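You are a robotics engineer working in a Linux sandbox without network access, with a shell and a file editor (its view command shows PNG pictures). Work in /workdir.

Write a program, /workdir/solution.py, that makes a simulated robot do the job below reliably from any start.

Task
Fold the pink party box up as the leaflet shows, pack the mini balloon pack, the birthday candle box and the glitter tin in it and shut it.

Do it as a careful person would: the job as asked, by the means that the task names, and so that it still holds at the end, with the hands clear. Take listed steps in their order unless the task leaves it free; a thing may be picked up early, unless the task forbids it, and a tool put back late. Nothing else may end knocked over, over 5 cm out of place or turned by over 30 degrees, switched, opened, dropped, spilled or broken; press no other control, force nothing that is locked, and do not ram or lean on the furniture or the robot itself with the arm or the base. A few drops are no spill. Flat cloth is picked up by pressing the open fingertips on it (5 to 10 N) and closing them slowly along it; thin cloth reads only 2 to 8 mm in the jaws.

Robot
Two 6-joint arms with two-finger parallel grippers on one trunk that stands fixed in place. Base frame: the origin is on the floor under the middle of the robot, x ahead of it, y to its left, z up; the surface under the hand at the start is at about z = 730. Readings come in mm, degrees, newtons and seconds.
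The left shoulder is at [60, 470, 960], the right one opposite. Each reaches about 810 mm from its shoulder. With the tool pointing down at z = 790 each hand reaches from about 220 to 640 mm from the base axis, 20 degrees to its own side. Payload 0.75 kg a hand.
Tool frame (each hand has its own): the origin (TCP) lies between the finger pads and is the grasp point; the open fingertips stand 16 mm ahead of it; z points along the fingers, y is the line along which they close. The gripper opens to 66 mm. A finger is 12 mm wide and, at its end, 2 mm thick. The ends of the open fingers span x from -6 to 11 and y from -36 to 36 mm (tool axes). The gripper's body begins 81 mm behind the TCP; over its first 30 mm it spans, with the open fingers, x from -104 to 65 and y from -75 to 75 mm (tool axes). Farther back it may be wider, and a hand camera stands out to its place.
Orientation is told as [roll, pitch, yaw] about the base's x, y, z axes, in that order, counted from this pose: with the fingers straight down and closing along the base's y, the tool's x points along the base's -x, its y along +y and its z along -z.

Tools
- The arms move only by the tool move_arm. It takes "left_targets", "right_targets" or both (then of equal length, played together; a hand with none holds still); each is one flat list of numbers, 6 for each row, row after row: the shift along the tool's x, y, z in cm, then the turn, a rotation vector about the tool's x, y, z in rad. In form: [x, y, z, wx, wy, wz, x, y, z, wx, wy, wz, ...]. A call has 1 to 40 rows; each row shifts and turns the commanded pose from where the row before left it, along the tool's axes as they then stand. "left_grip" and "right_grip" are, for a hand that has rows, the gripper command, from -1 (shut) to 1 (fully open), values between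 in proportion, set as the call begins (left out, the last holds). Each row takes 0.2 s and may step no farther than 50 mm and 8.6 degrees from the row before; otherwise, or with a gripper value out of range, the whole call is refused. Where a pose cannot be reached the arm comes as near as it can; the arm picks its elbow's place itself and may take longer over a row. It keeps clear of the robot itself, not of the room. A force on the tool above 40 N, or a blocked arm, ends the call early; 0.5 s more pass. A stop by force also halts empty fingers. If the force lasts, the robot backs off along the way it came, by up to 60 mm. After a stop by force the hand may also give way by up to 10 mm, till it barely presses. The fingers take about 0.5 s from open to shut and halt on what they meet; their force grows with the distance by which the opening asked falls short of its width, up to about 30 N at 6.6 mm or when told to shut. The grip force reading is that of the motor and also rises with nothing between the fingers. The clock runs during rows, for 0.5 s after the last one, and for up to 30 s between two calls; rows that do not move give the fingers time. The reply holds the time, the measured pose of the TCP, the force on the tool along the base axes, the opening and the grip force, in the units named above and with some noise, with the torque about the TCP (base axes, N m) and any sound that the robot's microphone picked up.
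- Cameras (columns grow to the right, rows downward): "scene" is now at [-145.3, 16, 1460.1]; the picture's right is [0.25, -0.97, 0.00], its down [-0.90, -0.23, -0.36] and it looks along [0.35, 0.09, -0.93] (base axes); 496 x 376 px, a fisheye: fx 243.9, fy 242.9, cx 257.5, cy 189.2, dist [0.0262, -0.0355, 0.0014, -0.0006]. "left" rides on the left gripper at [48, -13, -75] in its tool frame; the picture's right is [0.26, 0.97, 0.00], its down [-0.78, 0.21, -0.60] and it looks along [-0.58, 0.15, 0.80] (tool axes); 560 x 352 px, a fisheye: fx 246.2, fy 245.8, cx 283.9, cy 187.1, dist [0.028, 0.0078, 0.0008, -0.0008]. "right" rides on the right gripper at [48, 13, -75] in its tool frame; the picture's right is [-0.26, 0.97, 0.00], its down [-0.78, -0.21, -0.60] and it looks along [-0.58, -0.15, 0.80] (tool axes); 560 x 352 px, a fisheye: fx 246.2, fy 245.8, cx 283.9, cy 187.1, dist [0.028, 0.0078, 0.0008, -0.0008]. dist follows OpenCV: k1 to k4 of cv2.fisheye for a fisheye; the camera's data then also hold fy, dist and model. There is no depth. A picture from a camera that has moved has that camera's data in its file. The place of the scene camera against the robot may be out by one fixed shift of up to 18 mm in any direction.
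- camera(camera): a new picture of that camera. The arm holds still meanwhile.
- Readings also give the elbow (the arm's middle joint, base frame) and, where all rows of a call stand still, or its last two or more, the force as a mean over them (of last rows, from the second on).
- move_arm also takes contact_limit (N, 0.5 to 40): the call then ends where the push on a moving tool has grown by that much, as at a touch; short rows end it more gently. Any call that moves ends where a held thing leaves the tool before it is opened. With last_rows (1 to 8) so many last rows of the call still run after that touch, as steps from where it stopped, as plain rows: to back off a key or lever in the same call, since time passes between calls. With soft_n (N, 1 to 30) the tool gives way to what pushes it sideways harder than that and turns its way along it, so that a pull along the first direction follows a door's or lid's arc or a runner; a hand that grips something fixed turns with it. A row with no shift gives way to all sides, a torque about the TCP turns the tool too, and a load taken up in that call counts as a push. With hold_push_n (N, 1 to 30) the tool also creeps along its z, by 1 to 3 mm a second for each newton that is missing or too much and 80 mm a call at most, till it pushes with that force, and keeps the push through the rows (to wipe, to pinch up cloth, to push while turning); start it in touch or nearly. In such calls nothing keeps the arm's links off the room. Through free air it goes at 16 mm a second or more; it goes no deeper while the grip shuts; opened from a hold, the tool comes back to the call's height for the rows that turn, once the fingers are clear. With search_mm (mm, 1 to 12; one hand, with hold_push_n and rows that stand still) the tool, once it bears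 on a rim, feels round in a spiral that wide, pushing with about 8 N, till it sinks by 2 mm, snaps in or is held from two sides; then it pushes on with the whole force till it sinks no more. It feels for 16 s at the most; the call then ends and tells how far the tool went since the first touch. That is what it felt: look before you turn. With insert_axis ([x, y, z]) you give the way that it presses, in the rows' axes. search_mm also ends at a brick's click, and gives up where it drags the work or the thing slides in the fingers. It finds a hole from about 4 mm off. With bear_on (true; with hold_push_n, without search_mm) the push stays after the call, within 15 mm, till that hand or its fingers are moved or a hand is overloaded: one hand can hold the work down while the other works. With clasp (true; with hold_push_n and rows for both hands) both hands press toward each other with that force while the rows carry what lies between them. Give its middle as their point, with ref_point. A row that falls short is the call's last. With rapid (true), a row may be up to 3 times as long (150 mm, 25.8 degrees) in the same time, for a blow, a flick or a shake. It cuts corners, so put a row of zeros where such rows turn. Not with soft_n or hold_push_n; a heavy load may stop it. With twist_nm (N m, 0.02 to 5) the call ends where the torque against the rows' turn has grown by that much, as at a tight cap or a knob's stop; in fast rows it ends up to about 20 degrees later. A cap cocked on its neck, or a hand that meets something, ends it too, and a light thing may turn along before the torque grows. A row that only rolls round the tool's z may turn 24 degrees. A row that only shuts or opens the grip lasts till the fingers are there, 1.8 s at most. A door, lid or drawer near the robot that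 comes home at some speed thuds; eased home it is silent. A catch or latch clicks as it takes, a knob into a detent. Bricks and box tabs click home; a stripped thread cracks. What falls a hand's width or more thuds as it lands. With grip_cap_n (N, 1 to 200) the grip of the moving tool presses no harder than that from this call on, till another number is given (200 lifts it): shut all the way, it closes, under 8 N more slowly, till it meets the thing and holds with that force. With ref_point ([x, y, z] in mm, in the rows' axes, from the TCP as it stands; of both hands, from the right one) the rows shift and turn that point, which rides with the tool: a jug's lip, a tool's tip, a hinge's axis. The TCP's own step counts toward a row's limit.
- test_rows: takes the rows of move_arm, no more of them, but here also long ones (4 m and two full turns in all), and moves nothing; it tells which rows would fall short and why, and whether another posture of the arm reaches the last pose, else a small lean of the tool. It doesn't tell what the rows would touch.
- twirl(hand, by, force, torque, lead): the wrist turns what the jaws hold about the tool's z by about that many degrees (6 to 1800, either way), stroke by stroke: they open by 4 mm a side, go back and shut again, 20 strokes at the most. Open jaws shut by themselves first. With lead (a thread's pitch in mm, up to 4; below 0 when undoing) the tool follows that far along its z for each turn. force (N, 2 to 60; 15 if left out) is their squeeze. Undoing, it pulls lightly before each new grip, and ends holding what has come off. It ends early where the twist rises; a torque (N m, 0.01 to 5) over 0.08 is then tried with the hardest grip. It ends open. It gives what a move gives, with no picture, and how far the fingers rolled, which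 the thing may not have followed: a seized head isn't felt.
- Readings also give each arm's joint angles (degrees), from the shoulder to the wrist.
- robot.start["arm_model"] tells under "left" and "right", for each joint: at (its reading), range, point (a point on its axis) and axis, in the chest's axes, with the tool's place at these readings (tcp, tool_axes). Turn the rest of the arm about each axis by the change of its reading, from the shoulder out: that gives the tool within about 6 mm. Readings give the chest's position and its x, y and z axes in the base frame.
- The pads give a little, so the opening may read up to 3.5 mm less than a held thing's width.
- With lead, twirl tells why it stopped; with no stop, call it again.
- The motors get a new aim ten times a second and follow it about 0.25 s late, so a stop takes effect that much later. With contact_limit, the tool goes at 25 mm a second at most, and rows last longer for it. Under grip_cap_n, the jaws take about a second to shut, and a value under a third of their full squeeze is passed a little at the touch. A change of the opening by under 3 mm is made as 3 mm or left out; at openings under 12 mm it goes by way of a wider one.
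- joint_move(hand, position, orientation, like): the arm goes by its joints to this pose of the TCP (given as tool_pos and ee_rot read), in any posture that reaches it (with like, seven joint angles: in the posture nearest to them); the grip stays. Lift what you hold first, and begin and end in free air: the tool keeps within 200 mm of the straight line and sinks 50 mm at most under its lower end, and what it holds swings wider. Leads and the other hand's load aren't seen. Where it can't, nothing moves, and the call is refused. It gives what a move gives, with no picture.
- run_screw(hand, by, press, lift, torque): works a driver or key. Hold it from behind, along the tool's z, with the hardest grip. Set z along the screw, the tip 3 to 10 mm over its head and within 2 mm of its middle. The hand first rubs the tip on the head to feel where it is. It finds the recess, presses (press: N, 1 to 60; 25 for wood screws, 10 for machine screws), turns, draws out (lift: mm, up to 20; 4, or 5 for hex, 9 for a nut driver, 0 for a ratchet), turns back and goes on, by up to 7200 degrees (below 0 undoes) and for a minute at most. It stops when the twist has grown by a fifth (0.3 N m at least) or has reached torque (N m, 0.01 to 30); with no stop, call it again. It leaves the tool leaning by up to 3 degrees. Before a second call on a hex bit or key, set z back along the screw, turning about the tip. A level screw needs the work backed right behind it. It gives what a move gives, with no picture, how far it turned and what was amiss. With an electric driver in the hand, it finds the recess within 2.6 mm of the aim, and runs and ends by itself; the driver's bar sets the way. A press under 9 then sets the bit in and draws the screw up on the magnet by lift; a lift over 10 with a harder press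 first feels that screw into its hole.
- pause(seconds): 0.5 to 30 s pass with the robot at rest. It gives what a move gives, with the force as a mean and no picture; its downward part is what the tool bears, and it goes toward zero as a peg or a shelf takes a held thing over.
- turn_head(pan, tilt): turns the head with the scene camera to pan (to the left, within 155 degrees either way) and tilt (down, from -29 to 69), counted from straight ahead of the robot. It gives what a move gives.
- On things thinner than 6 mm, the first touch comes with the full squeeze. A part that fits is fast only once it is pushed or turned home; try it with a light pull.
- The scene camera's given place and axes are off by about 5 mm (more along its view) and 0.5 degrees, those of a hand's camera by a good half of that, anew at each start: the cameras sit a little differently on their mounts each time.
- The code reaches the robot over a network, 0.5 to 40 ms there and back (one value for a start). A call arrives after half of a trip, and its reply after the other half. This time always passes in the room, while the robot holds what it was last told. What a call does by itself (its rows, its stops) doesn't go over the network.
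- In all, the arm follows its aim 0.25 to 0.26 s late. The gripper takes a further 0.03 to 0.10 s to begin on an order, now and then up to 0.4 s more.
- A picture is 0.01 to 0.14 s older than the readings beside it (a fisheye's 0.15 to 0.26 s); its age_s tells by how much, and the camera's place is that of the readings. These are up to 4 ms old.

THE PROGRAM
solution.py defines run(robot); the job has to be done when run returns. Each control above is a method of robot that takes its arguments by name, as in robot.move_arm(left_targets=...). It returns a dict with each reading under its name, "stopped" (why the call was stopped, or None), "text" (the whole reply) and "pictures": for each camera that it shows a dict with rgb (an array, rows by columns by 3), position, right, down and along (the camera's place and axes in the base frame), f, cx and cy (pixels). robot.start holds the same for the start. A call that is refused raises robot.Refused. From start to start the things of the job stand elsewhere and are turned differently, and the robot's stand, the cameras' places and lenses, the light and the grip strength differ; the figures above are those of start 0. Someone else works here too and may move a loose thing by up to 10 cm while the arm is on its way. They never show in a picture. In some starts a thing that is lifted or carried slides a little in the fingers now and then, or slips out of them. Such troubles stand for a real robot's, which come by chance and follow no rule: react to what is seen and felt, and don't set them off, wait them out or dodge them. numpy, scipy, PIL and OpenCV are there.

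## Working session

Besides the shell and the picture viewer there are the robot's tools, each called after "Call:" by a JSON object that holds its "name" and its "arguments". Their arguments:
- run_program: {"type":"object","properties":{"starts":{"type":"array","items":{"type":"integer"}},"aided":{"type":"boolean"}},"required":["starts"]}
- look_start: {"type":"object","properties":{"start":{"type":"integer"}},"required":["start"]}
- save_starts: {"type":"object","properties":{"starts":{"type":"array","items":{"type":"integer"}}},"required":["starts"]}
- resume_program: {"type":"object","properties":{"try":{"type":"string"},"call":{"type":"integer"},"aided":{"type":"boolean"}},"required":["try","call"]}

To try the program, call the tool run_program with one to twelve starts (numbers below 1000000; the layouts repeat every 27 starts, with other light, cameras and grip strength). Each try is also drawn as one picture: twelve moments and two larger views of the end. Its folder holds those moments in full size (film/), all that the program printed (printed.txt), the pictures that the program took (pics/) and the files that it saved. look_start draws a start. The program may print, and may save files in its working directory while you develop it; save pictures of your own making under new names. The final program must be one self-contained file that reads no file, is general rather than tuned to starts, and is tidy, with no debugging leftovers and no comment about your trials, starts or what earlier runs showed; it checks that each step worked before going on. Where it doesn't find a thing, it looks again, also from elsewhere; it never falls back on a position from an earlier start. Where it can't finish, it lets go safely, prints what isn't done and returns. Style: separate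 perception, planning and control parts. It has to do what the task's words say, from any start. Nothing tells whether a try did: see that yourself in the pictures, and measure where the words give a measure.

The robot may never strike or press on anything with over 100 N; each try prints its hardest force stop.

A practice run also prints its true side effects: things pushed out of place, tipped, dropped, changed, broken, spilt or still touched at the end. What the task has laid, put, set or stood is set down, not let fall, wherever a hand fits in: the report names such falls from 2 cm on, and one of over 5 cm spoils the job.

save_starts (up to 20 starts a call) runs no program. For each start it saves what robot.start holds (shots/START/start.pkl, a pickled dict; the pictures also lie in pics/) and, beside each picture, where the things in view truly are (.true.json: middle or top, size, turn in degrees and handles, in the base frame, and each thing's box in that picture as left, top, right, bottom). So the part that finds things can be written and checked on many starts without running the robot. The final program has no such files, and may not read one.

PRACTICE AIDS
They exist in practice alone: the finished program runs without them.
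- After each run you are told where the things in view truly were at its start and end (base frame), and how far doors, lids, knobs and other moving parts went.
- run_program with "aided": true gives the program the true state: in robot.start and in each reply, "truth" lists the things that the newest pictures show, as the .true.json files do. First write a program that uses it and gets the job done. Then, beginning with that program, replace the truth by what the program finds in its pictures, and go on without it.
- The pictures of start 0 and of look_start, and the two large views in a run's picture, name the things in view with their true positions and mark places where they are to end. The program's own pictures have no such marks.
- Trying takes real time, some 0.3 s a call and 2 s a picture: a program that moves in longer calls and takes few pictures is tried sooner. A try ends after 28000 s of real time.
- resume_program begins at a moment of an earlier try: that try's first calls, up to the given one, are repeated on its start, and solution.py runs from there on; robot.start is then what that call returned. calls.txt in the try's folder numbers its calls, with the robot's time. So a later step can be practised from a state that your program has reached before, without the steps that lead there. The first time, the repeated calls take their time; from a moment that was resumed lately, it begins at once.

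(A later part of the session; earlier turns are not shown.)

```bash
cd /workdir && cat src/geom.py src/kinematics.py src/box.py src/room.py
```

```text
import numpy as np
import cv2
from scipy.ndimage import map_coordinates
from scipy.optimize import least_squares
from scipy.spatial import cKDTree
from scipy.spatial.transform import Rotation

# ---------------------------------------------------------------------------
# Geometry. Lengths are in mm, angles in degrees, poses are 4 x 4 matrices.
# ---------------------------------------------------------------------------

X, Y, Z = np.eye(3)
FINGERS_DOWN = np.diag([-1.0, 1.0, -1.0])


class Trouble(Exception):
    """A step did not work out."""


def unit(v):
    v = np.asarray(v, float)
    return v / (np.linalg.norm(v, axis=-1, keepdims=True) + 1e-12)


def turn(axis, angle):
    x, y, z = unit(axis)
    k = np.array([[0, -z, y], [z, 0, -x], [-y, x, 0]])
    a = np.radians(angle)
    return np.eye(3) + np.sin(a) * k + (1 - np.cos(a)) * k @ k


def from_rotvec(v):
    return turn(v, np.linalg.norm(v))


def to_rotvec(r):
    return np.degrees(cv2.Rodrigues(np.ascontiguousarray(r))[0].ravel())


def pose(position=(0, 0, 0), rotation=None):
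    t = np.eye(4)
    t[:3, 3] = position
    if rotation is not None:
        t[:3, :3] = rotation
    return t


def inverse(t):
    return pose(-t[:3, :3].T @ t[:3, 3], t[:3, :3].T)


def apply(t, points):
    return np.asarray(points, float) @ t[:3, :3].T + t[:3, 3]


def hinge(point, axis, angle):
    r = turn(axis, angle)
    return pose(np.asarray(point, float) - r @ point, r)


def raised(hand, height):
    return pose(height * Z) @ hand


def backed(hand, distance):
    return hand @ pose(-distance * Z)


def blend(a, b, f):
    r = a[:3, :3] @ from_rotvec(f * to_rotvec(a[:3, :3].T @ b[:3, :3]))
    return pose(a[:3, 3] + f * (b[:3, 3] - a[:3, 3]), r)


def gap_between(a, b):
    """Distance and angle between two poses."""
    return (np.linalg.norm(a[:3, 3] - b[:3, 3]),
            np.linalg.norm(to_rotvec(a[:3, :3].T @ b[:3, :3])))


def from_rpy(rpy):
    return Rotation.from_euler("xyz", rpy, degrees=True).as_matrix() @ FINGERS_DOWN


def to_rpy(r):
    return Rotation.from_matrix(r @ FINGERS_DOWN).as_euler("xyz", degrees=True)


def heading(t):
    return np.degrees(np.arctan2(t[1, 0], t[0, 0]))


def wrap(angle, period=360.0):
    return (angle + period / 2) % period - period / 2
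from geom import *

# ---------------------------------------------------------------------------
# Arm model
# ---------------------------------------------------------------------------

JOINTS = [0, 1, 3, 4, 5, 6]
LINK_MASS = (0.8, 0.32, 0.41, 0.12, 0.75)


class Chain:
    """The joints of one arm as the motors know them."""

    def __init__(self, start, side):
        model = start["arm_model"][side]
        chest = np.array(start["chest position"], float) * Z
        self.home = np.array(model["at"], float)[JOINTS]
        self.limits = np.array(model["range"], float)[JOINTS]
        self.points = np.array(model["point"], float)[JOINTS] + chest
        self.axes = unit(np.array(model["axis"], float)[JOINTS])
        axes = Rotation.from_matrix(np.array(model["tool_axes"]).T).as_matrix()
        self.tool = pose(np.array(model["tcp"]) + chest, axes)
        self.cross = np.array([np.cross(np.eye(3), a) for a in self.axes])
        self.cross2 = self.cross @ self.cross

    def links(self, q):
        """Tool pose, joint points and joint axes."""
        a = np.radians(q - self.home)[:, None, None]
        turns = np.eye(3) + np.sin(a) * self.cross + (1 - np.cos(a)) * self.cross2
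        r, t = np.eye(3), np.zeros(3)
        points, axes = np.empty((6, 3)), np.empty((6, 3))
        for i in range(6):
            points[i], axes[i] = r @ self.points[i] + t, r @ self.axes[i]
            r = r @ turns[i]
            t = points[i] - r @ self.points[i]
        return pose(t, r) @ self.tool, points, axes

    def forward(self, q):
        return self.links(q)[0]

    def solve(self, target, q):
        """Joint angles near q for a tool pose, or None."""
        q = np.array(q, float)
        for _ in range(30):
            tool, points, axes = self.links(q)
            shift = target[:3, 3] - tool[:3, 3]
            spin = to_rotvec(target[:3, :3] @ tool[:3, :3].T)
            if np.abs(shift).max() < 0.01 and np.abs(spin).max() < 0.005:
                return q
            jacobian = np.vstack([np.radians(np.cross(axes, tool[:3, 3] - points).T), axes.T])
            step = np.linalg.solve(jacobian.T @ jacobian + 1e-6 * np.eye(6), jacobian.T @ np.r_[shift, spin])
            q += step * min(1.0, 25.0 / np.abs(step).max())
        return None

    def posture(self, target):
        """Joint angles for a tool pose with the elbow up and the wrist bent forward, or None."""
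        wrist = apply(target, apply(inverse(self.tool), self.points[4])) - self.points[1]
        swing = np.degrees(np.arctan2(wrist[1], wrist[0])) * self.axes[0, 2]
        home = self.points[4] - self.points[1]
        q = self.home.copy()
        q[0] += swing - np.degrees(np.arctan2(home[1], home[0])) * self.axes[0, 2]
        q[1:5] = 30, 90, 0, 60
        q[5] += wrap(to_rotvec(self.forward(q)[:3, :3].T @ target[:3, :3])[2])
        q = self.solve(target, q)
        if q is None:
            return None
        if wrap(q[4]) < 0:
            q[3:] = q[3] + 180, -q[4], q[5] + 180
        return wrap(q)

    def within(self, q, margin=2.0):
        return bool((q > self.limits[:, 0] + margin).all() and (q < self.limits[:, 1] - margin).all())

    def load(self, q, force=(0, 0, 0), point=(0, 0, 0)):
        """Torque about each joint (N m) of the arm's weight and of a force on a point of the tool."""
        tool, p, axes = self.links(q)
        centres = [(p[1] + p[2]) / 2, (p[2] + p[3]) / 2, (p[3] + p[4]) / 2,
                   p[4] + 45 * tool[:3, 2], apply(tool, [-10, 0, -100])]
        torque = (np.cross(apply(tool, point) - p, force) * axes).sum(1)
        for link, (mass, centre) in enumerate(zip(LINK_MASS, centres), 1):
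            lever = centre - p[:link + 1]
            torque[:link + 1] += 9.81 * mass * (lever[:, 0] * axes[:link + 1, 1] - lever[:, 1] * axes[:link + 1, 0])
        return torque / 1000
from geom import *

# ---------------------------------------------------------------------------
# The box. Its frame lies on the table under the middle of the floor, with x
# towards the lid. Outlines and creases are those of the flat blank.
# ---------------------------------------------------------------------------

TABLE = 730.0
CARD = 3.0
LEFT, RIGHT = 1, -1
SIDE_NAME = {LEFT: "left", RIGHT: "right"}


class Panel:
    """A piece of card. `crease` is a point of its crease, `out` points from there across the panel."""

    def __init__(self, parent, crease, out, outline):
        self.parent = parent
        self.crease = np.array([*crease, CARD / 2])
        self.out = np.array([*out, 0.0])
        self.axis = np.cross(self.out, Z)
        self.outline = np.array(outline, float)
        self.length = ((self.outline - self.crease[:2]) @ self.out[:2]).max()
        low, high = self.outline.min(0), self.outline.max(0)
        xs, ys = (np.linspace(a, b, int((b - a) / 6) + 2) for a, b in zip(low, high))
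        grid = np.array([(x, y, CARD / 2) for x in xs for y in ys])
        self.grid = grid[self.covers(grid, -1.5)]

    def covers(self, points, margin=0.0):
        """Which points of the flat blank's plane lie on this panel."""
        contour = self.outline.astype(np.float32)
        return np.array([cv2.pointPolygonTest(contour, (float(x), float(y)), True) > margin for x, y in points[:, :2]])


def both_halves(half):
    return half + [(x, -y) for x, y in reversed(half) if y]


def cut_panels():
    panels = {
        "floor": Panel(None, (0, 0), (1, 0), both_halves([(-51.5, 83.3), (51.5, 83.3)])),
        "front wall": Panel("floor", (-51.5, 0), (-1, 0), both_halves(
            [(-98, 0), (-101, 7), (-107.3, 10), (-107.3, 80), (-51.5, 80)])),
        "back wall": Panel("floor", (51.5, 0), (1, 0), both_halves([(51.5, 80), (106.4, 80)])),
        "lid": Panel("back wall", (106.4, 0), (1, 0), both_halves([(106.4, 72), (206.2, 72)])),
        "tuck flap": Panel("lid", (206.2, 0), (1, 0), both_halves(
            [(206.2, 67.7), (235, 67.7), (243, 66), (249.4, 61.8), (253.7, 55.3), (255.2, 47.7)])),
    }
    ear = [(54.5, 80), (54.5, 127.7), (89.5, 127.7), (104.5, 100), (104.5, 80)]
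    for m, side in SIDE_NAME.items():
        for name, parent, y, outline in (
                ("front ear", "front wall", 80, [(-x, y) for x, y in ear]),
                ("back ear", "back wall", 80, ear),
                ("outer wall", "floor", 83.3, [(-53, 83.3), (-53, 138.3), (53, 138.3), (53, 83.3)]),
                ("wall top", side + " outer wall", 138.3, [(-49.3, 138.3), (-49.3, 145), (49.3, 145), (49.3, 138.3)]),
                ("inner wall", side + " wall top", 145, [(-49.3, 145), (-46.3, 197), (46.3, 197), (49.3, 145)]),
                ("lid wing", "lid", 72, [(107.5, 72), (112.5, 85), (122.7, 98.5), (135, 108.2), (152, 118.3), (184, 118.3), (199, 72)])):
            panels[f"{side} {name}"] = Panel(parent, (0, m * y), (0, m), [(x, m * y) for x, y in outline])
        panels[side + " wall top"].length += panels[side + " inner wall"].length
    return panels


PANELS = cut_panels()


class Box:
    """Where the box stands and how far each crease is folded."""

    def __init__(self, x, y, yaw, angles=None, tilt=np.eye(4)):
        self.place = np.array([x, y, yaw], float)
        self.tilt = tilt
        self.angles = {name: 0.0 for name in PANELS if name != "floor"}
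        self.angles.update(angles or {})

    @property
    def frame(self):
        return pose([*self.place[:2], TABLE], turn(Z, self.place[2])) @ self.tilt

    def folded(self, changes):
        return Box(*self.place, {**self.angles, **changes}, self.tilt)

    def frames(self):
        """For each panel, the pose that takes points of the flat blank to the room."""
        frames = {"floor": self.frame}
        for name, angle in self.angles.items():
            panel = PANELS[name]
            frames[name] = frames[panel.parent] @ hinge(panel.crease, panel.axis, angle)
        return frames


# The goods in the order of packing: length, width and height.
GOODS = {"balloon pack": (72.0, 56.0, 16.0), "candle box": (68.0, 40.0, 16.0), "glitter tin": (44.0, 44.0, 17.0)}
from kinematics import *
from box import *

# ---------------------------------------------------------------------------
# Planning: room for the arms
# ---------------------------------------------------------------------------


def lofted(sections, spacing):
    """Points on the skin of a body given by its cross sections (z, x from, x to, y from, y to)."""
    points = []
    for a, b in zip(sections, sections[1:]):
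        for z, x0, x1, y0, y1 in np.linspace(a, b, int(abs(a[0] - b[0]) / spacing) + 2):
            xs, ys = (np.linspace(lo, hi, int((hi - lo) / spacing) + 2) for lo, hi in ((x0, x1), (y0, y1)))
            points += [(x, y, z) for x in xs for y in ys if x in (x0, x1) or y in (y0, y1)]
    return np.array(points)


FINGER = lofted([(0, -3.5, 6, 0, 2), (-20, -11, 11, 1.7, 10), (-60, -26, 22, 5, 24), (-88, -31, 25, 6, 28)], 10)
PALM = np.vstack([lofted(part, 14) for part in (
    [(-88, -24, 15, -76, 76), (-116, -24, 15, -76, 76)],
    [(-95, 15, 63, -25, 25), (-118, 15, 63, -25, 25)],
    [(-110, -40, 25, -20, 20), (-160, -40, 25, -25, 25), (-245, -32, 32, -32, 32)],
    [(-113, -105, -75, -24, 24), (-145, -120, -40, -24, 24), (-163, -100, -40, -24, 24)])])


def hand_points(gap):
    finger = FINGER + [0, gap / 2, 0]
    return np.vstack([finger, finger * [1, -1, 1], PALM])


def arm_points(arm, q, gap):
    """Points on the hand and the forearm."""
    joints = arm.chain.links(q)[1]
    forearm = np.linspace(joints[4], joints[2], 12)[:, None] + 32 * np.vstack([np.eye(3), -np.eye(3)])
    return np.vstack([apply(arm.hand_at(q), hand_points(gap)), forearm.reshape(-1, 3)])


def box_points(box):
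    return np.vstack([apply(frame, PANELS[name].grid) for name, frame in box.frames().items()])


def room_left(points):
    """How far points stay from the table, the robot's own platform, the leaflet, the goods and the shelf."""
    x, y, h = points[:, 0], points[:, 1], points[:, 2] - TABLE

    def outside(*distances):
        return np.linalg.norm(np.maximum(distances, 0), axis=0).min()
    return min(h.min(), outside(x - 177, h - 107), outside(490 + 0.3 * h - x, 350 - y, h - 230),
               outside(y - 8, h - 26), outside(560 - x, y + 330))


def free_way(arm, other, box, end, gap, margin=22.0):
    """Joint positions to pass on the way to `end`: the first of some ways that keeps clear, or else the clearest."""
    things = cKDTree(box_points(box))
    neighbour = cKDTree(arm_points(other, other.aim, other.gap))

    def clearance(q):
        points = arm_points(arm, q, gap)
        return min(things.query(points, distance_upper_bound=60)[0].min(), room_left(points),
                   neighbour.query(points, distance_upper_bound=80)[0].min() - 15)

    def above(q, height, back):
        return arm.joints_for(raised(backed(arm.hand_at(q), back), height), q)

    wanted = min(margin, clearance(arm.aim) - 2, clearance(end) - 2)
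    ways = [[end]]
    for height, back in ((60, 0), (0, 60), (60, 60), (130, 0), (130, 60), (200, 0)):
        first, last = above(arm.aim, height, back), above(end, height, back)
        ways += [[first, end], [last, end], [first, last, end]]
    best = -np.inf, [end]
    for way in ways:
        if any(q is None for q in way):
            continue
        least = np.inf
        for a, b in zip([arm.aim] + way, way):
            for q in np.linspace(a, b, int(np.abs(b - a).max() / 4) + 3)[1:]:
                least = min(least, clearance(q))
                if least < best[0]:
                    break
        if least >= wanted:
            return way
        if least > best[0]:
            best = least, way
    return best[1]
```

```bash
cd /workdir && cat src/control.py
```

```text
from room import *

# ---------------------------------------------------------------------------
# Control. A hand's pose is that of the point between the ends of its fingers.
# ---------------------------------------------------------------------------

TIP = pose([2.5, 0, 16])
OPENING = 66.0
SAG = np.array([0.15, 0.152, 0.135, 0.85, 0.85, 0.85])
DEAD_BAND = np.array([0.27, 0.0, 0.48, 0.18, 0.16, 0.38])
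DEAD_BAND_BY_LOAD = np.array([0.0, 0.093, 0.0, 0.0, 0.0, 0.0])
PUSH_GAIN = 1.3
ROW_TIME = 0.2
ROW_LIMIT = (48.0, 8.4)
JOINT_STEP = 10.0


def camera_mount(side):
    m = 1 if side == "left" else -1
    axes = np.array([[0.2560 * m, 0.9667, 0], [-0.7757, 0.2054 * m, -0.5968], [-0.5769, 0.1528 * m, 0.8024]])
    return pose([48, -13 * m, -75], Rotation.from_matrix(axes.T).as_matrix())


class Head:
    """Carries the scene camera. Its errors are a shift and a turn."""

    doubt = np.array([12.0] * 3 + [0.6] * 3)
    closeness = 0.3

    def __init__(self):
        self.errors = np.zeros(6)

    def camera_at(self, told, errors=None):
        e = self.errors if errors is None else errors
        return told @ pose(e[:3], from_rotvec(e[3:]))


class Arm:
    """One arm: its calibration, its state and the rows that drive it."""

    doubt = np.array([0.7, 0.7, 0.7, 2.0, 2.0, 3.0, 6.0, 6.0, 4.0, 3.0, 3.0, 3.0, 0.35, 0.35, 0.35])
    closeness = 1.0

    def __init__(self, start, side):
        self.side = side
        self.chain = Chain(start, side)
        self.mount = camera_mount(side)
        self.errors = np.zeros(15)
        self.joints = self.chain.home.copy()
        self.read(start)
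        self.resync()

    def hand_at(self, q, errors=None):
        """True hand pose for joint readings. Errors: joint zeros, shoulder shift, camera shift and turn."""
        e = self.errors if errors is None else errors
        return pose(e[6:9]) @ self.chain.forward(q + e[:6]) @ TIP

    def camera_at(self, q, errors=None):
        e = self.errors if errors is None else errors
        mount = pose(e[9:12], from_rotvec(e[12:15])) @ pose(rotation=self.mount[:3, :3])
        return self.hand_at(q, e) @ inverse(TIP) @ pose(self.mount[:3, 3]) @ mount

    def joints_for(self, hand, seed=None):
        """Joint readings for a hand pose, next to the seed if one is given; None if out of reach."""
        tool = pose(-self.errors[6:9]) @ hand @ inverse(TIP)
        q = self.chain.posture(tool) if seed is None else self.chain.solve(tool, seed + self.errors[:6])
        if q is None or not self.chain.within(q - self.errors[:6]):
            return None
        return q - self.errors[:6]

    @property
    def hand(self):
        return self.hand_at(self.joints)

    @property
    def goal(self):
        return self.hand_at(self.aim)

    def read(self, reply):
        s = self.side
        self.reading = pose(reply[s + "_tool_pos"], from_rpy(reply[s + "_ee_rot"]))
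        rough = np.array(reply[s + "_joint angles"], float)[JOINTS]
        fine = self.chain.solve(self.reading, rough)
        self.joints = rough if fine is None or np.abs(fine - rough).max() > 1 else fine
        self.gap = reply[s + "_finger_gap"]
        self.force = np.array(reply.get(s + "_mean force", reply[s + "_contact_force"]), float)

    def resync(self):
        """The robot has set its command so that the arm stays; how exactly is not known."""
        self.command = self.chain.forward(self.joints - SAG * self.chain.load(self.joints))
        self.command_known = False
        self.aim = self.joints.copy()
        self.lead = np.zeros(6)
        self.trim = np.zeros(6)
        self.push, self.push_point = np.zeros(3), np.zeros(3)

    def command_for(self, q):
        """The commanded pose that takes the joints on to q, given their sag and their friction."""
        self.lead = np.clip(self.lead + (q - self.aim) / 0.15, -1, 1)
        self.aim = q
        weight, load = self.chain.load(q), self.chain.load(q, -PUSH_GAIN * self.push, apply(TIP, self.push_point))
        if self.push[2] < -4:
            self.lead[1] = np.sign(weight - load)[1]
        band = DEAD_BAND + DEAD_BAND_BY_LOAD * np.abs(weight)
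        return self.chain.forward(q + self.trim - SAG * load + band * self.lead)

    def row_to(self, command):
        step = inverse(self.command) @ command
        self.command = command
        return [*(step[:3, 3] / 10), *np.radians(to_rotvec(step[:3, :3]))]


class Body:
    """Both arms, moved by hand poses in the base frame."""

    def __init__(self, robot):
        self.robot = robot
        self.left, self.right = Arm(robot.start, "left"), Arm(robot.start, "right")
        self.heard = ""
        self.box = None

    def take(self, reply):
        self.left.read(reply)
        self.right.read(reply)
        self.heard += reply.get("text", "")
        return reply

    def wake(self, arm):
        """Makes the commanded pose known; the hand has to be in free air."""
        q = arm.joints
        command = arm.chain.forward(q - SAG * arm.chain.load(q))
        self.take(self.robot.joint_move(hand=arm.side, position=command[:3, 3].tolist(),
                                        orientation=to_rpy(command[:3, :3]).tolist()))
        arm.resync()
        arm.command, arm.command_known, arm.aim = command, True, q

    def other(self, arm):
        return self.right if arm is self.left else self.left

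    def play(self, arm, path, gap=None, still=0, partner=None, **options):
        """Runs through joint positions while the other hand goes to `partner`. Returns why it stopped early, or None."""
        paths = {arm: list(path)}
        if partner is not None:
            other = self.other(arm)
            paths[other] = [other.joints_for(blend(other.goal, partner, (i + 1) / len(path)), other.aim)
                            for i in range(len(path))]
        rows = {mover: [] for mover in paths}
        for i in range(len(path) + still):
            ends = {mover: (mover.command, mover.command_for(qs[min(i, len(qs) - 1)])) for mover, qs in paths.items()}
            parts = 1 + int(max((np.array(gap_between(*pair)) / ROW_LIMIT).max() for pair in ends.values()))
            for mover, pair in ends.items():
                rows[mover] += [mover.row_to(blend(*pair, (part + 1) / parts)) for part in range(parts)]
        if gap is not None:
            options[arm.side + "_grip"] = float(np.clip(2 * gap / OPENING - 1, -1, 1))
        for first in range(0, len(rows[arm]), 40):
            for mover in rows:
                options[mover.side + "_targets"] = np.ravel(rows[mover][first:first + 40]).tolist()
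            reply = self.take(self.robot.move_arm(**options))
            if reply["stopped"] or "out of reach" in reply["text"]:
                for mover in rows:
                    mover.resync()
                return reply["stopped"] or "out of reach"
        return None

    @staticmethod
    def line(arm, *poses, speed=110, spin=30):
        """Joint positions along straight lines through the poses."""
        path, here = [arm.aim], arm.goal
        for target in poses:
            distance, angle = gap_between(here, target)
            rows = max(1, int(np.ceil(max(distance / speed, angle / spin) / ROW_TIME)))
            while True:
                part = [path[-1]]
                for row in range(1, rows + 1):
                    part.append(arm.joints_for(blend(here, target, row / rows), part[-1]))
                    if part[-1] is None:
                        raise Trouble(f"the {arm.side} arm does not reach {np.round(target[:3, 3])}")
                if np.abs(np.diff(part, axis=0)).max() < JOINT_STEP or rows > 60:
                    break
                rows += 1 + rows // 2
            path += part[1:]
            here = target
        return path[1:]

    def move(self, arm, poses, speed=110, spin=30, **options):
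        return self.play(arm, self.line(arm, *poses, speed=speed, spin=spin), **options)

    def swing(self, arm, target, gap=None, **options):
        """To a pose by the joints, round what stands in the way."""
        if not arm.command_known:
            self.wake(arm)
        end = arm.joints_for(target)
        if end is None:
            raise Trouble(f"the {arm.side} arm does not reach {np.round(target[:3, 3])}")
        path = [arm.aim]
        for stop in free_way(arm, self.other(arm), self.box, end, max(arm.gap, gap or 0)):
            probe = [arm.chain.forward(q) for q in np.linspace(path[-1], stop, 11)]
            distance, angle = 10 * np.max([gap_between(a, b) for a, b in zip(probe, probe[1:])], axis=0)
            rows = int(np.ceil(max(distance / 35, angle / 6.8, np.abs(stop - path[-1]).max() / 8, 1)))
            path += list(np.linspace(path[-1], stop, rows + 1)[1:])
        arm.trim[:] = 0
        return self.play(arm, path[1:], gap=gap, **options)

    def grip(self, arm, gap, still=2, **options):
        return self.play(arm, [arm.aim], gap=gap, still=still, **options)

    def glide(self, arm, target, away=9 * Z, **options):
        """Comes to a pose exactly: no joint turns back on the last stretch, and the error on the way is taken up."""
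        end = arm.joints_for(target, arm.aim)
        near = None if end is None else arm.joints_for(pose(away) @ target, end)
        if near is None:
            raise Trouble(f"the {arm.side} arm does not reach {np.round(target[:3, 3])}")
        step = np.where(near < end, -1, 1) * np.maximum(np.abs(near - end), 0.4)
        stopped = self.play(arm, self.line(arm, arm.hand_at(end + 2.5 * step)) + [end + 1.7 * step, end + step], **options)
        if stopped:
            return stopped
        arm.trim += np.clip(arm.aim - arm.joints, -1, 1)
        return self.play(arm, [end + step / 2, end], **options)

    def press(self, arm, contact, force, point=(0, 0, 0)):
        """Comes down on a surface and bears on it. Returns how much higher the surface was than thought."""
        self.glide(arm, contact)
        arm.push, arm.push_point = -force * Z, np.array(point, float)
        self.play(arm, [arm.aim])
        height = (apply(arm.hand, point) - apply(contact, point))[2]
        if abs(height) > 0.7:
            self.move(arm, [raised(contact, height)])
        return height

    def let_up(self, arm, poses, **options):
        """Stops pushing and moves on."""
        arm.push = np.zeros(3)
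        return self.move(arm, poses, **options)
```

```bash
cd /workdir && cat src/sight.py
```

```text
from box import *

# ---------------------------------------------------------------------------
# Perception: pictures
# ---------------------------------------------------------------------------


class View:
    """A picture, sorted into pink card, plain background and what is too dark to tell."""

    def __init__(self, picture, carrier, state):
        self.carrier, self.state = carrier, state
        self.focal = np.array([picture["f"], picture["fy"]])
        self.centre = np.array([picture["cx"], picture["cy"]])
        self.bend = np.r_[picture["dist"][::-1], 1.0]
        self.rgb = cv2.GaussianBlur(picture["rgb"].astype(np.float32), (0, 0), 0.7)
        red, green, blue = self.rgb.transpose(2, 0, 1)
        total = red + green + blue + 30
        self.magenta = (red + blue) / 2 - green
        self.card = (self.magenta > 0.036 * total) & (self.magenta > 9) & (np.abs(red - blue - 0.1 * total) < 0.14 * total)
        self.ground = (self.magenta < 0.018 * total) & ((total > 330) | (red - blue > 0.09 * total)) & (total > 150)

    def camera(self, errors=None):
        return self.carrier.camera_at(self.state, errors)

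    def pixels(self, points):
        """Where points that are given in the camera's axes show."""
        radius = np.hypot(points[..., 0], points[..., 1]) + 1e-9
        angle = np.arctan2(radius, points[..., 2])
        bent = angle * np.polyval(self.bend, np.minimum(angle, 1.35) ** 2)
        return self.centre + self.focal * points[..., :2] * (bent / radius)[..., None]

    def project(self, points):
        return self.pixels(apply(inverse(self.camera()), points))

    def slopes(self, points, camera):
        """The pixels of points in the room, and how they move with each millimetre along x, y and z."""
        near = self.pixels(apply(inverse(camera), points + np.vstack([np.zeros(3), 0.1 * np.eye(3)])[:, None]))
        return near[0], 10 * (near[1:] - near[0]).transpose(1, 2, 0)

    def from_above(self, centre, reach, step, height):
        """Pixel maps of a level square round a centre: rows run along x, columns along y."""
        ticks = np.arange(-reach, reach + step / 2, step)
        grid = np.stack(np.broadcast_arrays(centre[0] + ticks[:, None], centre[1] + ticks, height), -1)
        return self.project(grid).astype(np.float32)


def sample(image, pixels, smooth=False):
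    return cv2.remap(image.astype(np.float32), pixels.astype(np.float32), None,
                     cv2.INTER_LINEAR if smooth else cv2.INTER_NEAREST)


def crossings(pixels, normals, reach, level, inside, outside):
    """How far along each normal the picture passes from inside to outside; NaN where it does not."""
    steps = np.arange(-reach - 4, reach + 4.1, 0.5)
    rays = pixels[:, None] + normals[:, None] * steps[:, None]
    level, inside, outside = sample(level, rays, True), sample(inside, rays), sample(outside, rays)
    fall = level[:, 6:-10] - level[:, 10:-6]
    valid = inside[:, :-16] * inside[:, 4:-12] * outside[:, 12:-4] * outside[:, 16:]
    rows, best = np.arange(len(pixels)), (fall * valid * np.exp(-(steps[8:-8] / reach) ** 2)).argmax(1)
    around = np.clip(best[:, None] + np.arange(-3, 4), 0, fall.shape[1] - 1)
    weights = np.maximum(fall[rows[:, None], around] - 0.4 * fall[rows, best][:, None], 1e-6)
    found = (weights * steps[8:-8][around]).sum(1) / weights.sum(1)
    return np.where((valid[rows, best] > 0) & (fall[rows, best] > 0) & (np.abs(found) < reach - 0.5), found, np.nan)


# ---------------------------------------------------------------------------
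# Perception: the box's model fitted to its outline in the pictures
# ---------------------------------------------------------------------------

NAMES = list(PANELS)
CREASES = NAMES[1:]


def rim(outline, spacing):
    """Points along a closed outline, and the outward normals there."""
    points, normals = [], []
    sense = np.sign(cv2.contourArea(outline.astype(np.float32), True))
    for a, b in zip(outline, np.roll(outline, -1, 0)):
        count = int(np.linalg.norm(b - a) / spacing + 1)
        points += [a + (b - a) * (i + 0.5) / count for i in range(count)]
        normals += [sense * unit([b[1] - a[1], a[0] - b[0]])] * count
    return np.pad(points, ((0, 0), (0, 1))), np.pad(normals, ((0, 0), (0, 1)))


def carried_by(name):
    return [name] + (carried_by(PANELS[name].parent) if PANELS[name].parent else [])


RIMS = [rim(PANELS[name].outline, 4.0) for name in NAMES]
RIM_PANEL = np.concatenate([[i] * len(points) for i, (points, _) in enumerate(RIMS)])
RIM_POINTS, RIM_NORMALS = (np.vstack(part) for part in zip(*RIMS))
CARRIES = np.array([[crease in carried_by(name) for crease in CREASES] for name in NAMES])


def rim_in_room(box, eye):
    """Rim points on those faces of the panels that are turned to the eye, their normals, and the faces' slant."""
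    frames = np.array(list(box.frames().values()))[RIM_PANEL]
    points = np.einsum("nij,nj->ni", frames[:, :3, :3], RIM_POINTS) + frames[:, :3, 3]
    facing = (unit(eye - points) * frames[:, :3, 2]).sum(1)
    points += frames[:, :3, 2] * CARD * (facing > 0)[:, None]
    return points, np.einsum("nij,nj->ni", frames[:, :3, :3], RIM_NORMALS), frames[:, :3, 2], np.abs(facing)


def silhouette(view, pixels):
    mask = np.zeros(view.card.shape, np.uint8)
    for outline in np.split(np.round(16 * pixels).astype(np.int32), np.flatnonzero(np.diff(RIM_PANEL)) + 1):
        cv2.fillPoly(mask, [outline], 1, shift=4)
    return mask


def shadow(view, box):
    """The pixels that the box would cover."""
    camera = view.camera()
    return silhouette(view, view.pixels(apply(inverse(camera), rim_in_room(box, camera[:3, 3])[0])))


def outline_misfit(view, box, reach):
    """For points of the box's outline: their panel, their place, the slope of the misfit there and the misfit (px)."""
    camera = view.camera()
    points, outward, upward, facing = rim_in_room(box, camera[:3, 3])
    pixels, slopes = view.slopes(points, camera)
    along = unit(np.einsum("nij,nj->ni", slopes, np.cross(upward, outward)))
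    normals = along[:, ::-1] * [1, -1]
    normals *= np.sign(np.einsum("ni,nij,nj->n", normals, slopes, outward))[:, None]
    covered = sample(silhouette(view, pixels), pixels[:, None] + normals[:, None] * np.array([-4, -2, 2, 3.5, 5])[:, None])
    keep = np.flatnonzero(covered[:, :2].all(1) & ~covered[:, 2:].any(1) & (facing > 0.08))
    found = crossings(pixels[keep], normals[keep], reach, view.magenta, view.card, view.ground) if len(keep) else keep
    keep, found = keep[np.isfinite(found)], found[np.isfinite(found)]
    return RIM_PANEL[keep], points[keep], np.einsum("ni,nij->nj", normals[keep], slopes[keep]), found


def box_slopes(box, panels, points, slopes):
    """How the misfit changes with x, y, yaw, height, roll, pitch and each crease."""
    frames = box.frames()
    floor = frames["floor"]
    axes = np.array([Z, floor[:3, 0], floor[:3, 1]] + [frames[name][:3, :3] @ PANELS[name].axis for name in CREASES])
    pivots = np.array([[*box.place[:2], TABLE], floor[:3, 3], floor[:3, 3]]
                      + [apply(frames[name], PANELS[name].crease) for name in CREASES])
    turns = np.radians(np.cross(points, slopes) @ axes.T - slopes @ np.cross(axes, pivots).T)
    return np.column_stack([slopes[:, :2], turns[:, 0], slopes @ floor[:3, 2], turns[:, 1:3], turns[:, 3:] * CARRIES[panels]])


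def camera_slopes(view, points, slopes):
    """How the misfit changes with the errors of what carries the camera."""
    errors, back = view.carrier.errors, inverse(view.camera())
    moves = np.array([view.camera(errors + 0.01 * step) @ back for step in np.eye(len(errors))])
    spins = moves[:, [2, 0, 1], [1, 2, 0]]
    return -100 * (np.cross(points, slopes) @ spins.T + slopes @ moves[:, :3, 3].T)


def changed(box, step):
    angles = {name: box.angles[name] + change for name, change in zip(CREASES, step[6:])}
    return Box(*(box.place + step[:3]), angles, box.tilt @ pose(step[3] * Z, from_rotvec([*step[4:6], 0])))


def fit_outline(views, box, doubt, reaches, carriers=()):
    """Fits the box, and the errors of the carriers, to the pictures. Returns the box and how doubtful each value stays."""
    first = np.cumsum([len(doubt)] + [len(carrier.errors) for carrier in carriers])
    prior = np.concatenate([doubt] + [carrier.doubt for carrier in carriers]) ** -2.0
    offset = np.concatenate([np.zeros(len(doubt))] + [carrier.errors for carrier in carriers])
    for reach in reaches:
        rows, misfits, noises = [], [], []
        for view in views:
            near = max(3.0, reach * view.carrier.closeness)
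            panels, points, slopes, misfit = outline_misfit(view, box, near)
            block = np.zeros((len(misfit), len(prior)))
            block[:, :len(doubt)] = box_slopes(box, panels, points, slopes)
            if view.carrier in carriers:
                i = carriers.index(view.carrier)
                block[:, first[i]:first[i + 1]] = camera_slopes(view, points, slopes)
            rows.append(block)
            misfits.append(misfit)
            noises.append(np.hypot(0.1 * near, 0.5 * np.linalg.norm(slopes, axis=1)))
        noise = np.concatenate(noises)
        rows, misfit, step = np.vstack(rows) / noise[:, None], np.concatenate(misfits) / noise, np.zeros(len(prior))
        for bound in (6, 4, 3, 2, 2, 2):
            weighted = rows.T * (0.15 / (1 + ((misfit - rows @ step) / bound) ** 2) ** 2)
            information = weighted @ rows + np.diag(prior)
            step = np.linalg.solve(information, weighted @ misfit - prior * offset)
        offset += step
        box = changed(box, step[:len(doubt)])
        for carrier, a, b in zip(carriers, first, first[1:]):
            carrier.errors = offset[a:b].copy()
    return box, np.sqrt(np.diag(np.linalg.inv(information)))


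def doubt_of(box, place, lift=0.0, loose=()):
    """How far the box may be from where it is thought to be, in the order of `changed`."""
    def give(name):
        lying = not lift and all(abs(box.angles[crease]) < 4 for crease in carried_by(name)[:-1])
        return 12 if name in loose else 0.05 if lying else 1.5
    return np.array([place, place, place / 2, lift, lift / 2, lift / 2] + [give(name) for name in CREASES]) + 0.01


def search_table(view, box, reach, yaws):
    """Where within reach the box matches the pink in a picture best."""
    step, size = 4.0, 320
    evidence = view.card.astype(np.float32) - view.ground
    around = sample(evidence, view.from_above(box.place, size + reach, step, TABLE), True)
    inner, best = view.from_above(box.place, size, step, TABLE), (-np.inf, None)
    for yaw in yaws:
        shape = sample(shadow(view, Box(*(box.place + yaw * Z), box.angles, box.tilt)), inner, True)
        _, score, _, (column, row) = cv2.minMaxLoc(cv2.matchTemplate(around, shape, cv2.TM_CCORR))
        if score > best[0]:
            best = score, box.place + [row * step - reach, column * step - reach, yaw]
    return Box(*best[1], box.angles, box.tilt)


def match(views, box):
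    """How much pink, less how much background, the box would cover in the pictures."""
    masks = [shadow(view, box) > 0 for view in views]
    return sum((int(view.card[mask].sum()) - int(view.ground[mask].sum())) / view.carrier.closeness ** 2
               for view, mask in zip(views, masks))


def bare_share(view, box):
    """The share of the box's place in a picture at which the background shows."""
    mask = shadow(view, box) > 0
    return (view.ground[mask].sum() + 1) / (view.ground[mask].sum() + view.card[mask].sum() + 1)


def scan_crease(views, box, name):
    """The fold of one crease that matches best; where the pictures do not tell, the expected one stays."""
    expected = box.angles[name]
    angles = [expected + change for change in range(-120, 60, 8) if -4 < expected + change < 130]
    return box.folded({name: max(angles, key=lambda a: match(views, box.folded({name: a})) - 6 * abs(a - expected))})


def track(views, box, loose=(), lifted=False):
    """The box as the pictures show it; the first is the scene's. `loose` names the creases that were worked on."""
    def refined(box):
        for name in loose:
            box = scan_crease(views, box, name)
        box = fit_outline(views, box, doubt_of(box, 8, 8 * lifted), (30, 20, 12))[0]
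        return fit_outline(views, box, doubt_of(box, 4, 4 * lifted, loose), (12, 8, 5, 3))[0]
    found = [refined(box)]
    if not lifted and bare_share(views[0], found[0]) > 0.06:
        moved = box
        for reach, yaws in ((160, range(-48, 49, 6)), (32, range(-6, 7, 3))):
            moved = search_table(views[0], moved, reach, yaws)
        found.append(refined(moved))
    return max(found, key=lambda box: match(views, box))


# ---------------------------------------------------------------------------
# Perception: the goods
# ---------------------------------------------------------------------------


def goods_mask(view, name):
    red, green, blue = view.rgb.transpose(2, 0, 1)
    total = red + green + blue + 40
    if name == "balloon pack":
        return (blue - red > 0.15 * total) & (blue - green > 0.06 * total)
    if name == "candle box":
        return (green - blue > 0.19 * total) & (np.abs(red - green - 0.05 * total) < 0.08 * total)
    return (green - red > 0.08 * total) & (green - blue > 0.09 * total)


def goods_rim(name):
    length, width, height = GOODS[name]
    if name == "glitter tin":
        outline = np.array([turn(Z, a) @ X * length / 2 for a in range(0, 360, 10)])
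    else:
        corners = np.array([(1, 1, 0), (-1, 1, 0), (-1, -1, 0), (1, -1, 0)]) * [length / 2, width / 2, 0]
        outline = np.linspace(corners, np.roll(corners, 1, 0), 6)[1:].reshape(-1, 3)
    return np.vstack([outline, outline + height * Z])


def spot_goods(views, name, near, reach):
    """The place within reach where the thing's colour shows best, or None. `near` also tells its top's height."""
    step, radius = 3.0, GOODS[name][0] / 2
    seen = np.max([sample(goods_mask(view, name), view.from_above(near, reach + 60, step, near[2])) for view in views], 0)
    ticks = np.arange(-60, 61, step)
    distance = np.hypot(ticks[:, None], ticks)
    disc = ((distance < radius) - 1.0 * (np.abs(distance - radius - 16) < 8)) / (distance < radius).sum()
    score = np.minimum(cv2.matchTemplate(seen, disc.astype(np.float32), cv2.TM_CCORR), 0.7)
    offsets = np.moveaxis(np.indices(score.shape), 0, -1) * step - reach
    best = np.unravel_index((score - np.linalg.norm(offsets, axis=-1) / 1500).argmax(), score.shape)
    return np.array([*(near[:2] + offsets[best]), near[2]]) if score[best] > 0.2 else None


def fit_goods(views, name, top, levels):
    """The frame under a thing that was spotted at `top` and lies on one of the levels, or None."""
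    body, ways = goods_rim(name), np.array([(turn(Z, a) @ X)[:2] for a in range(0, 360, 10)]).T
    ring = top + np.array([turn(Z, a) @ X * (GOODS[name][0] / 2 + 26) for a in range(0, 360, 15)])
    extents = []
    for view in views:
        region = cv2.fillPoly(np.zeros(view.card.shape, np.uint8), [np.int32(view.project(ring))], 1)
        _, labels, stats, _ = cv2.connectedComponentsWithStats(region * goods_mask(view, name))
        areas = stats[1:, cv2.CC_STAT_AREA]
        if areas.sum() > 0.06 * region.sum() > 0:
            pixels = np.argwhere(np.isin(labels, 1 + np.flatnonzero(areas > 0.15 * areas.max())))[:, ::-1]
            extents.append((view, (pixels @ ways).max(0)))
    if not extents:
        return None

    def misfit(x, level):
        points = apply(pose([*x[:2], level], turn(Z, x[2])), body)
        return np.concatenate([(view.project(points) @ ways).max(0) - extent - x[3] for view, extent in extents] + [4 * x[3:]])
    fits = [(least_squares(misfit, [*top[:2], yaw, 0], loss="cauchy", args=(level,), max_nfev=25), level)
            for level in levels for yaw in ((0,) if name == "glitter tin" else (0, 45, 90, 135))]
    fit, level = min(fits, key=lambda pair: pair[0].cost)
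    return pose([*fit.x[:2], level], turn(Z, fit.x[2]))
```

```bash
cd /workdir && cat src/plan.py
```

```text
from room import *

# ---------------------------------------------------------------------------
# Planning: hand poses for the moves that fold the box
# ---------------------------------------------------------------------------


def hand_pose(point, pointing, camera):
    """The fingers point along `pointing`; the small camera is on the side of `camera`."""
    z = unit(pointing)
    y = unit(np.cross(z, camera))
    return pose(point, np.column_stack([np.cross(y, z), y, z]))


def slant(side, outward, ahead=0.0):
    """Downward; the wrist stands out to one side of the box and towards its lid by these angles."""
    return -unit([np.tan(np.radians(ahead)), side * np.tan(np.radians(outward)), 1])


def pitched(x, angle, height=0.0):
    """The blank raised, with its lid end turned up about the line across it at x."""
    return pose(height * Z) @ hinge([x, 0, 0], Y, -angle)


def lever_stance(box, name, along, camera):
    """One fingertip inside a flap's crease, the other beyond its edge: the hand's pose, the first one's inset, the span."""
    panel = PANELS[name]
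    angle = np.radians(box.angles[name])
    reach, height = panel.length * np.cos(angle), panel.length * np.sin(angle)
    inset = max(min(9, 0.55 * (65.3 - reach)), min(16, 60 - reach))
    pivot = panel.crease - panel.out * inset + panel.axis * along + CARD / 2 * Z
    hand = box.frame @ pose(pivot, turn(panel.axis, -2.65)) @ hand_pose(panel.out * 65.3 / 2, -Z, camera)
    return hand, inset, inset + reach - 0.09 * height


def wall_grip(box, angle):
    """The front wall pinched from its edge, as it stands at that angle."""
    return box.folded({"front wall": angle}).frames()["front wall"] @ hand_pose([-72.5, 30, CARD / 2], X, Y)


def flap_grip(box, side, y):
    """A flat side flap pinched from its end, with the fingertips that far from the box's middle."""
    return box.frame @ hand_pose([-5, side * y, CARD / 2], -side * Y, -X)


def back_grip(box):
    """The back wall pinched from its left upper corner."""
    return box.frames()["back wall"] @ hand_pose([96.5, 71, CARD / 2], turn(Z, -41) @ -Y, X)


def hold_down(box, side):
    """Both fingertips on a flat outer wall."""
    return box.frame @ hand_pose([0, side * 118, CARD + 1], slant(side, 22), side * Y)


# The hand's slant (outward, ahead) and its turn about itself at the start, the middle and the end of an ear's way.
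EAR_STANCE = {
    (LEFT, "back"): ((39, 41, 41), (5, -13, -20), (113, 158, 142)),
    (LEFT, "front"): ((32, 26, 26), (1, 2, 4), (82, 56, 50)),
    (RIGHT, "back"): ((29, 31, 30), (-1, -15, -20), (104, 133, 135)),
    (RIGHT, "front"): ((17, 18, 32), (-7, -9, 8), (76, 38, 26)),
}
EAR_GAP = {"back": 36.0, "front": 26.0}


def ear_push(box, side, end, angle, away=0.0):
    """The ear stands between the fingers, and the outer one's tip pushes it near its lower edge."""
    name, sign = f"{SIDE_NAME[side]} {end} ear", 1 if end == "back" else -1
    outward, ahead, spin = (np.interp(angle, [0, 72, 144], knots) for knots in EAR_STANCE[side, end])
    wall = np.interp(angle, [0, 100], [box.angles[end + " wall"], 90])
    axes, ear = box.frame[:3, :3], box.folded({name: angle, end + " wall": wall}).frames()[name]
    reach = np.interp(angle, [0, 80, 144], [37, 31, 38])
    tip = hand_pose(apply(ear, [sign * 65.5, side * (80 + reach), 0]),
                    axes @ slant(side, outward, ahead), axes @ turn(Z, side * spin) @ X)
    finger = np.array([1, sign * side, 1])
    depth = apply(inverse(ear) @ tip, FINGER[FINGER[:, 2] == 0] * finger)[:, 2].max()
    return pose(-(depth + away) * ear[:3, 2]) @ tip @ pose([0, -finger[1] * EAR_GAP[end] / 2, 0])


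def side_wall(box, side, outer, top, inner):
    """The inner wall's frame with the three creases of that side at these angles."""
    name = SIDE_NAME[side]
    angles = {name + " outer wall": outer, name + " wall top": top, name + " inner wall": inner}
    return box.folded(angles).frames()[name + " inner wall"]


def side_grip(box, side, outer, top):
    """The inner wall pinched from its edge."""
    return side_wall(box, side, outer, top, 0) @ hand_pose([-14, side * 177, CARD / 2], -side * Y, X)


def roll_push(box, side, angles, reach, gap, lean=0.0, away=0.0):
    """Open jaws; the finger that is nearer to the box bears with its tip on the inner wall, that far from its crease."""
    hand = hand_pose((0, 0, 0), box.frame[:3, :3] @ slant(side, lean), box.frame[:3, 0])
    across = hand[:3, 1] * np.sign(hand[:3, 1] @ box.frame[:3, 1] * side)
    tip = apply(side_wall(box, side, *angles), [-14, side * (145 + reach), -1 - away])
    return pose(tip + across * gap / 2) @ hand


def wall_squeeze(box, side, height, gap, lean):
    """The jaws astride a side wall, the outer fingertip against it at that height."""
    hand = hand_pose((0, 0, 0), box.frame[:3, :3] @ slant(side, lean), box.frame[:3, 0])
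    across = hand[:3, 1] * np.sign(hand[:3, 1] @ box.frame[:3, 1] * side)
    return pose(apply(box.frame, [-14, side * 84.8, height]) - across * gap / 2) @ hand


def ridge_hold(box, side, lean=18):
    """Both fingertips on top of a finished side wall."""
    return box.frame @ hand_pose([-10, side * 80, 60], slant(side, lean), side * Y)


def ear_draw(box, side, front, back):
    """The fingers lie across the top edges of both ears, with the walls at these angles: the hand's pose and gap."""
    name = SIDE_NAME[side]
    frames = box.folded({"front wall": front, "back wall": back}).frames()
    a, b = (apply(frames[f"{name} {end} ear"], [sign * 95.5, side * 116.6, CARD / 2])
            for end, sign in (("front", -1), ("back", 1)))
    hand = hand_pose((a + b) / 2, box.frame[:3, :3] @ slant(side, 48), side * box.frame[:3, 1])
    return hand @ pose([-8, 0, 9]), np.linalg.norm(a - b) - 8


def wall_pinch(box, side):
    """A finished side wall between the jaws."""
    return box.frame @ hand_pose([-24, side * 80, 30], -Z, X)


def goods_grip(frame, pitch):
    """A thing taken by its long sides. Its frame lies under its middle, with x along its length."""
    return frame @ hand_pose([-1, 0, 5.5], slant(LEFT, 0, -pitch), X)


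def lid_flap(name, side):
    """For a flap of the lid: the way along its crease to the end where the hand is, and a point on that crease."""
    if name == "tuck flap":
        return side * Y, PANELS[name].crease + side * 48 * Y
    return X, PANELS[name].crease + 174 * X


def corner_grip(box, name, side, angle, slope=30, camera=1):
    """A flap of the lid pinched from its corner."""
    along, point = lid_flap(name, side)
    out, a = PANELS[name].out, np.radians(slope)
    grip = hand_pose(point + 28 * out, -along * np.cos(a) - out * np.sin(a), camera * out)
    return box.folded({name: angle}).frames()[name] @ grip


def crimp_grip(box, name, side, angle, gap, slope=62, camera=1):
    """The jaws astride a crease of the lid: one finger behind the lid, the other with its tip on the flap."""
    along, point = lid_flap(name, side)
    out, a, frames = PANELS[name].out, np.radians(slope), box.folded({name: angle}).frames()
    tip = apply(inverse(frames["lid"]) @ frames[name], point - 20 * along + 34 * out - 3.5 * Z)
    return frames["lid"] @ hand_pose(tip - gap / 2 * Z, -along * np.cos(a) - out * np.sin(a), -camera * along)


TUCKED = 114.0


def lid_span(box, lid, tuck):
    """Where one fingertip bears on the lid and the other on the tuck flap."""
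    frames = box.folded({"lid": lid, "tuck flap": tuck}).frames()
    return apply(frames["lid"], [170, 22, -0.5]), apply(frames["tuck flap"], [232, 22, -0.5])


def lid_hand(box, lid, tuck, gap, finger):
    """The jaws astride the tuck flap's crease, with the back finger (1) on the lid or the front one (-1) on the flap."""
    level = unit(np.subtract(*lid_span(box, np.clip(lid, 20, 58), TUCKED)))
    left, tip = box.frame[:3, 1], lid_span(box, lid, tuck)[finger < 0]
    return hand_pose(tip - finger * level * gap / 2, turn(level, -8) @ np.cross(left, level), -left)


def viewpoint(target, bearing, tilt, spin, distance):
    """The hand's camera is that far from the target; the fingers lean by `tilt` and point towards `bearing`."""
    axes = turn(turn(Z, bearing) @ -Y, tilt) @ turn(Z, spin) @ FINGERS_DOWN
    return pose(target - axes @ (distance * unit([-0.27, 0, 1]) + [45, 0, -91]), axes)
```

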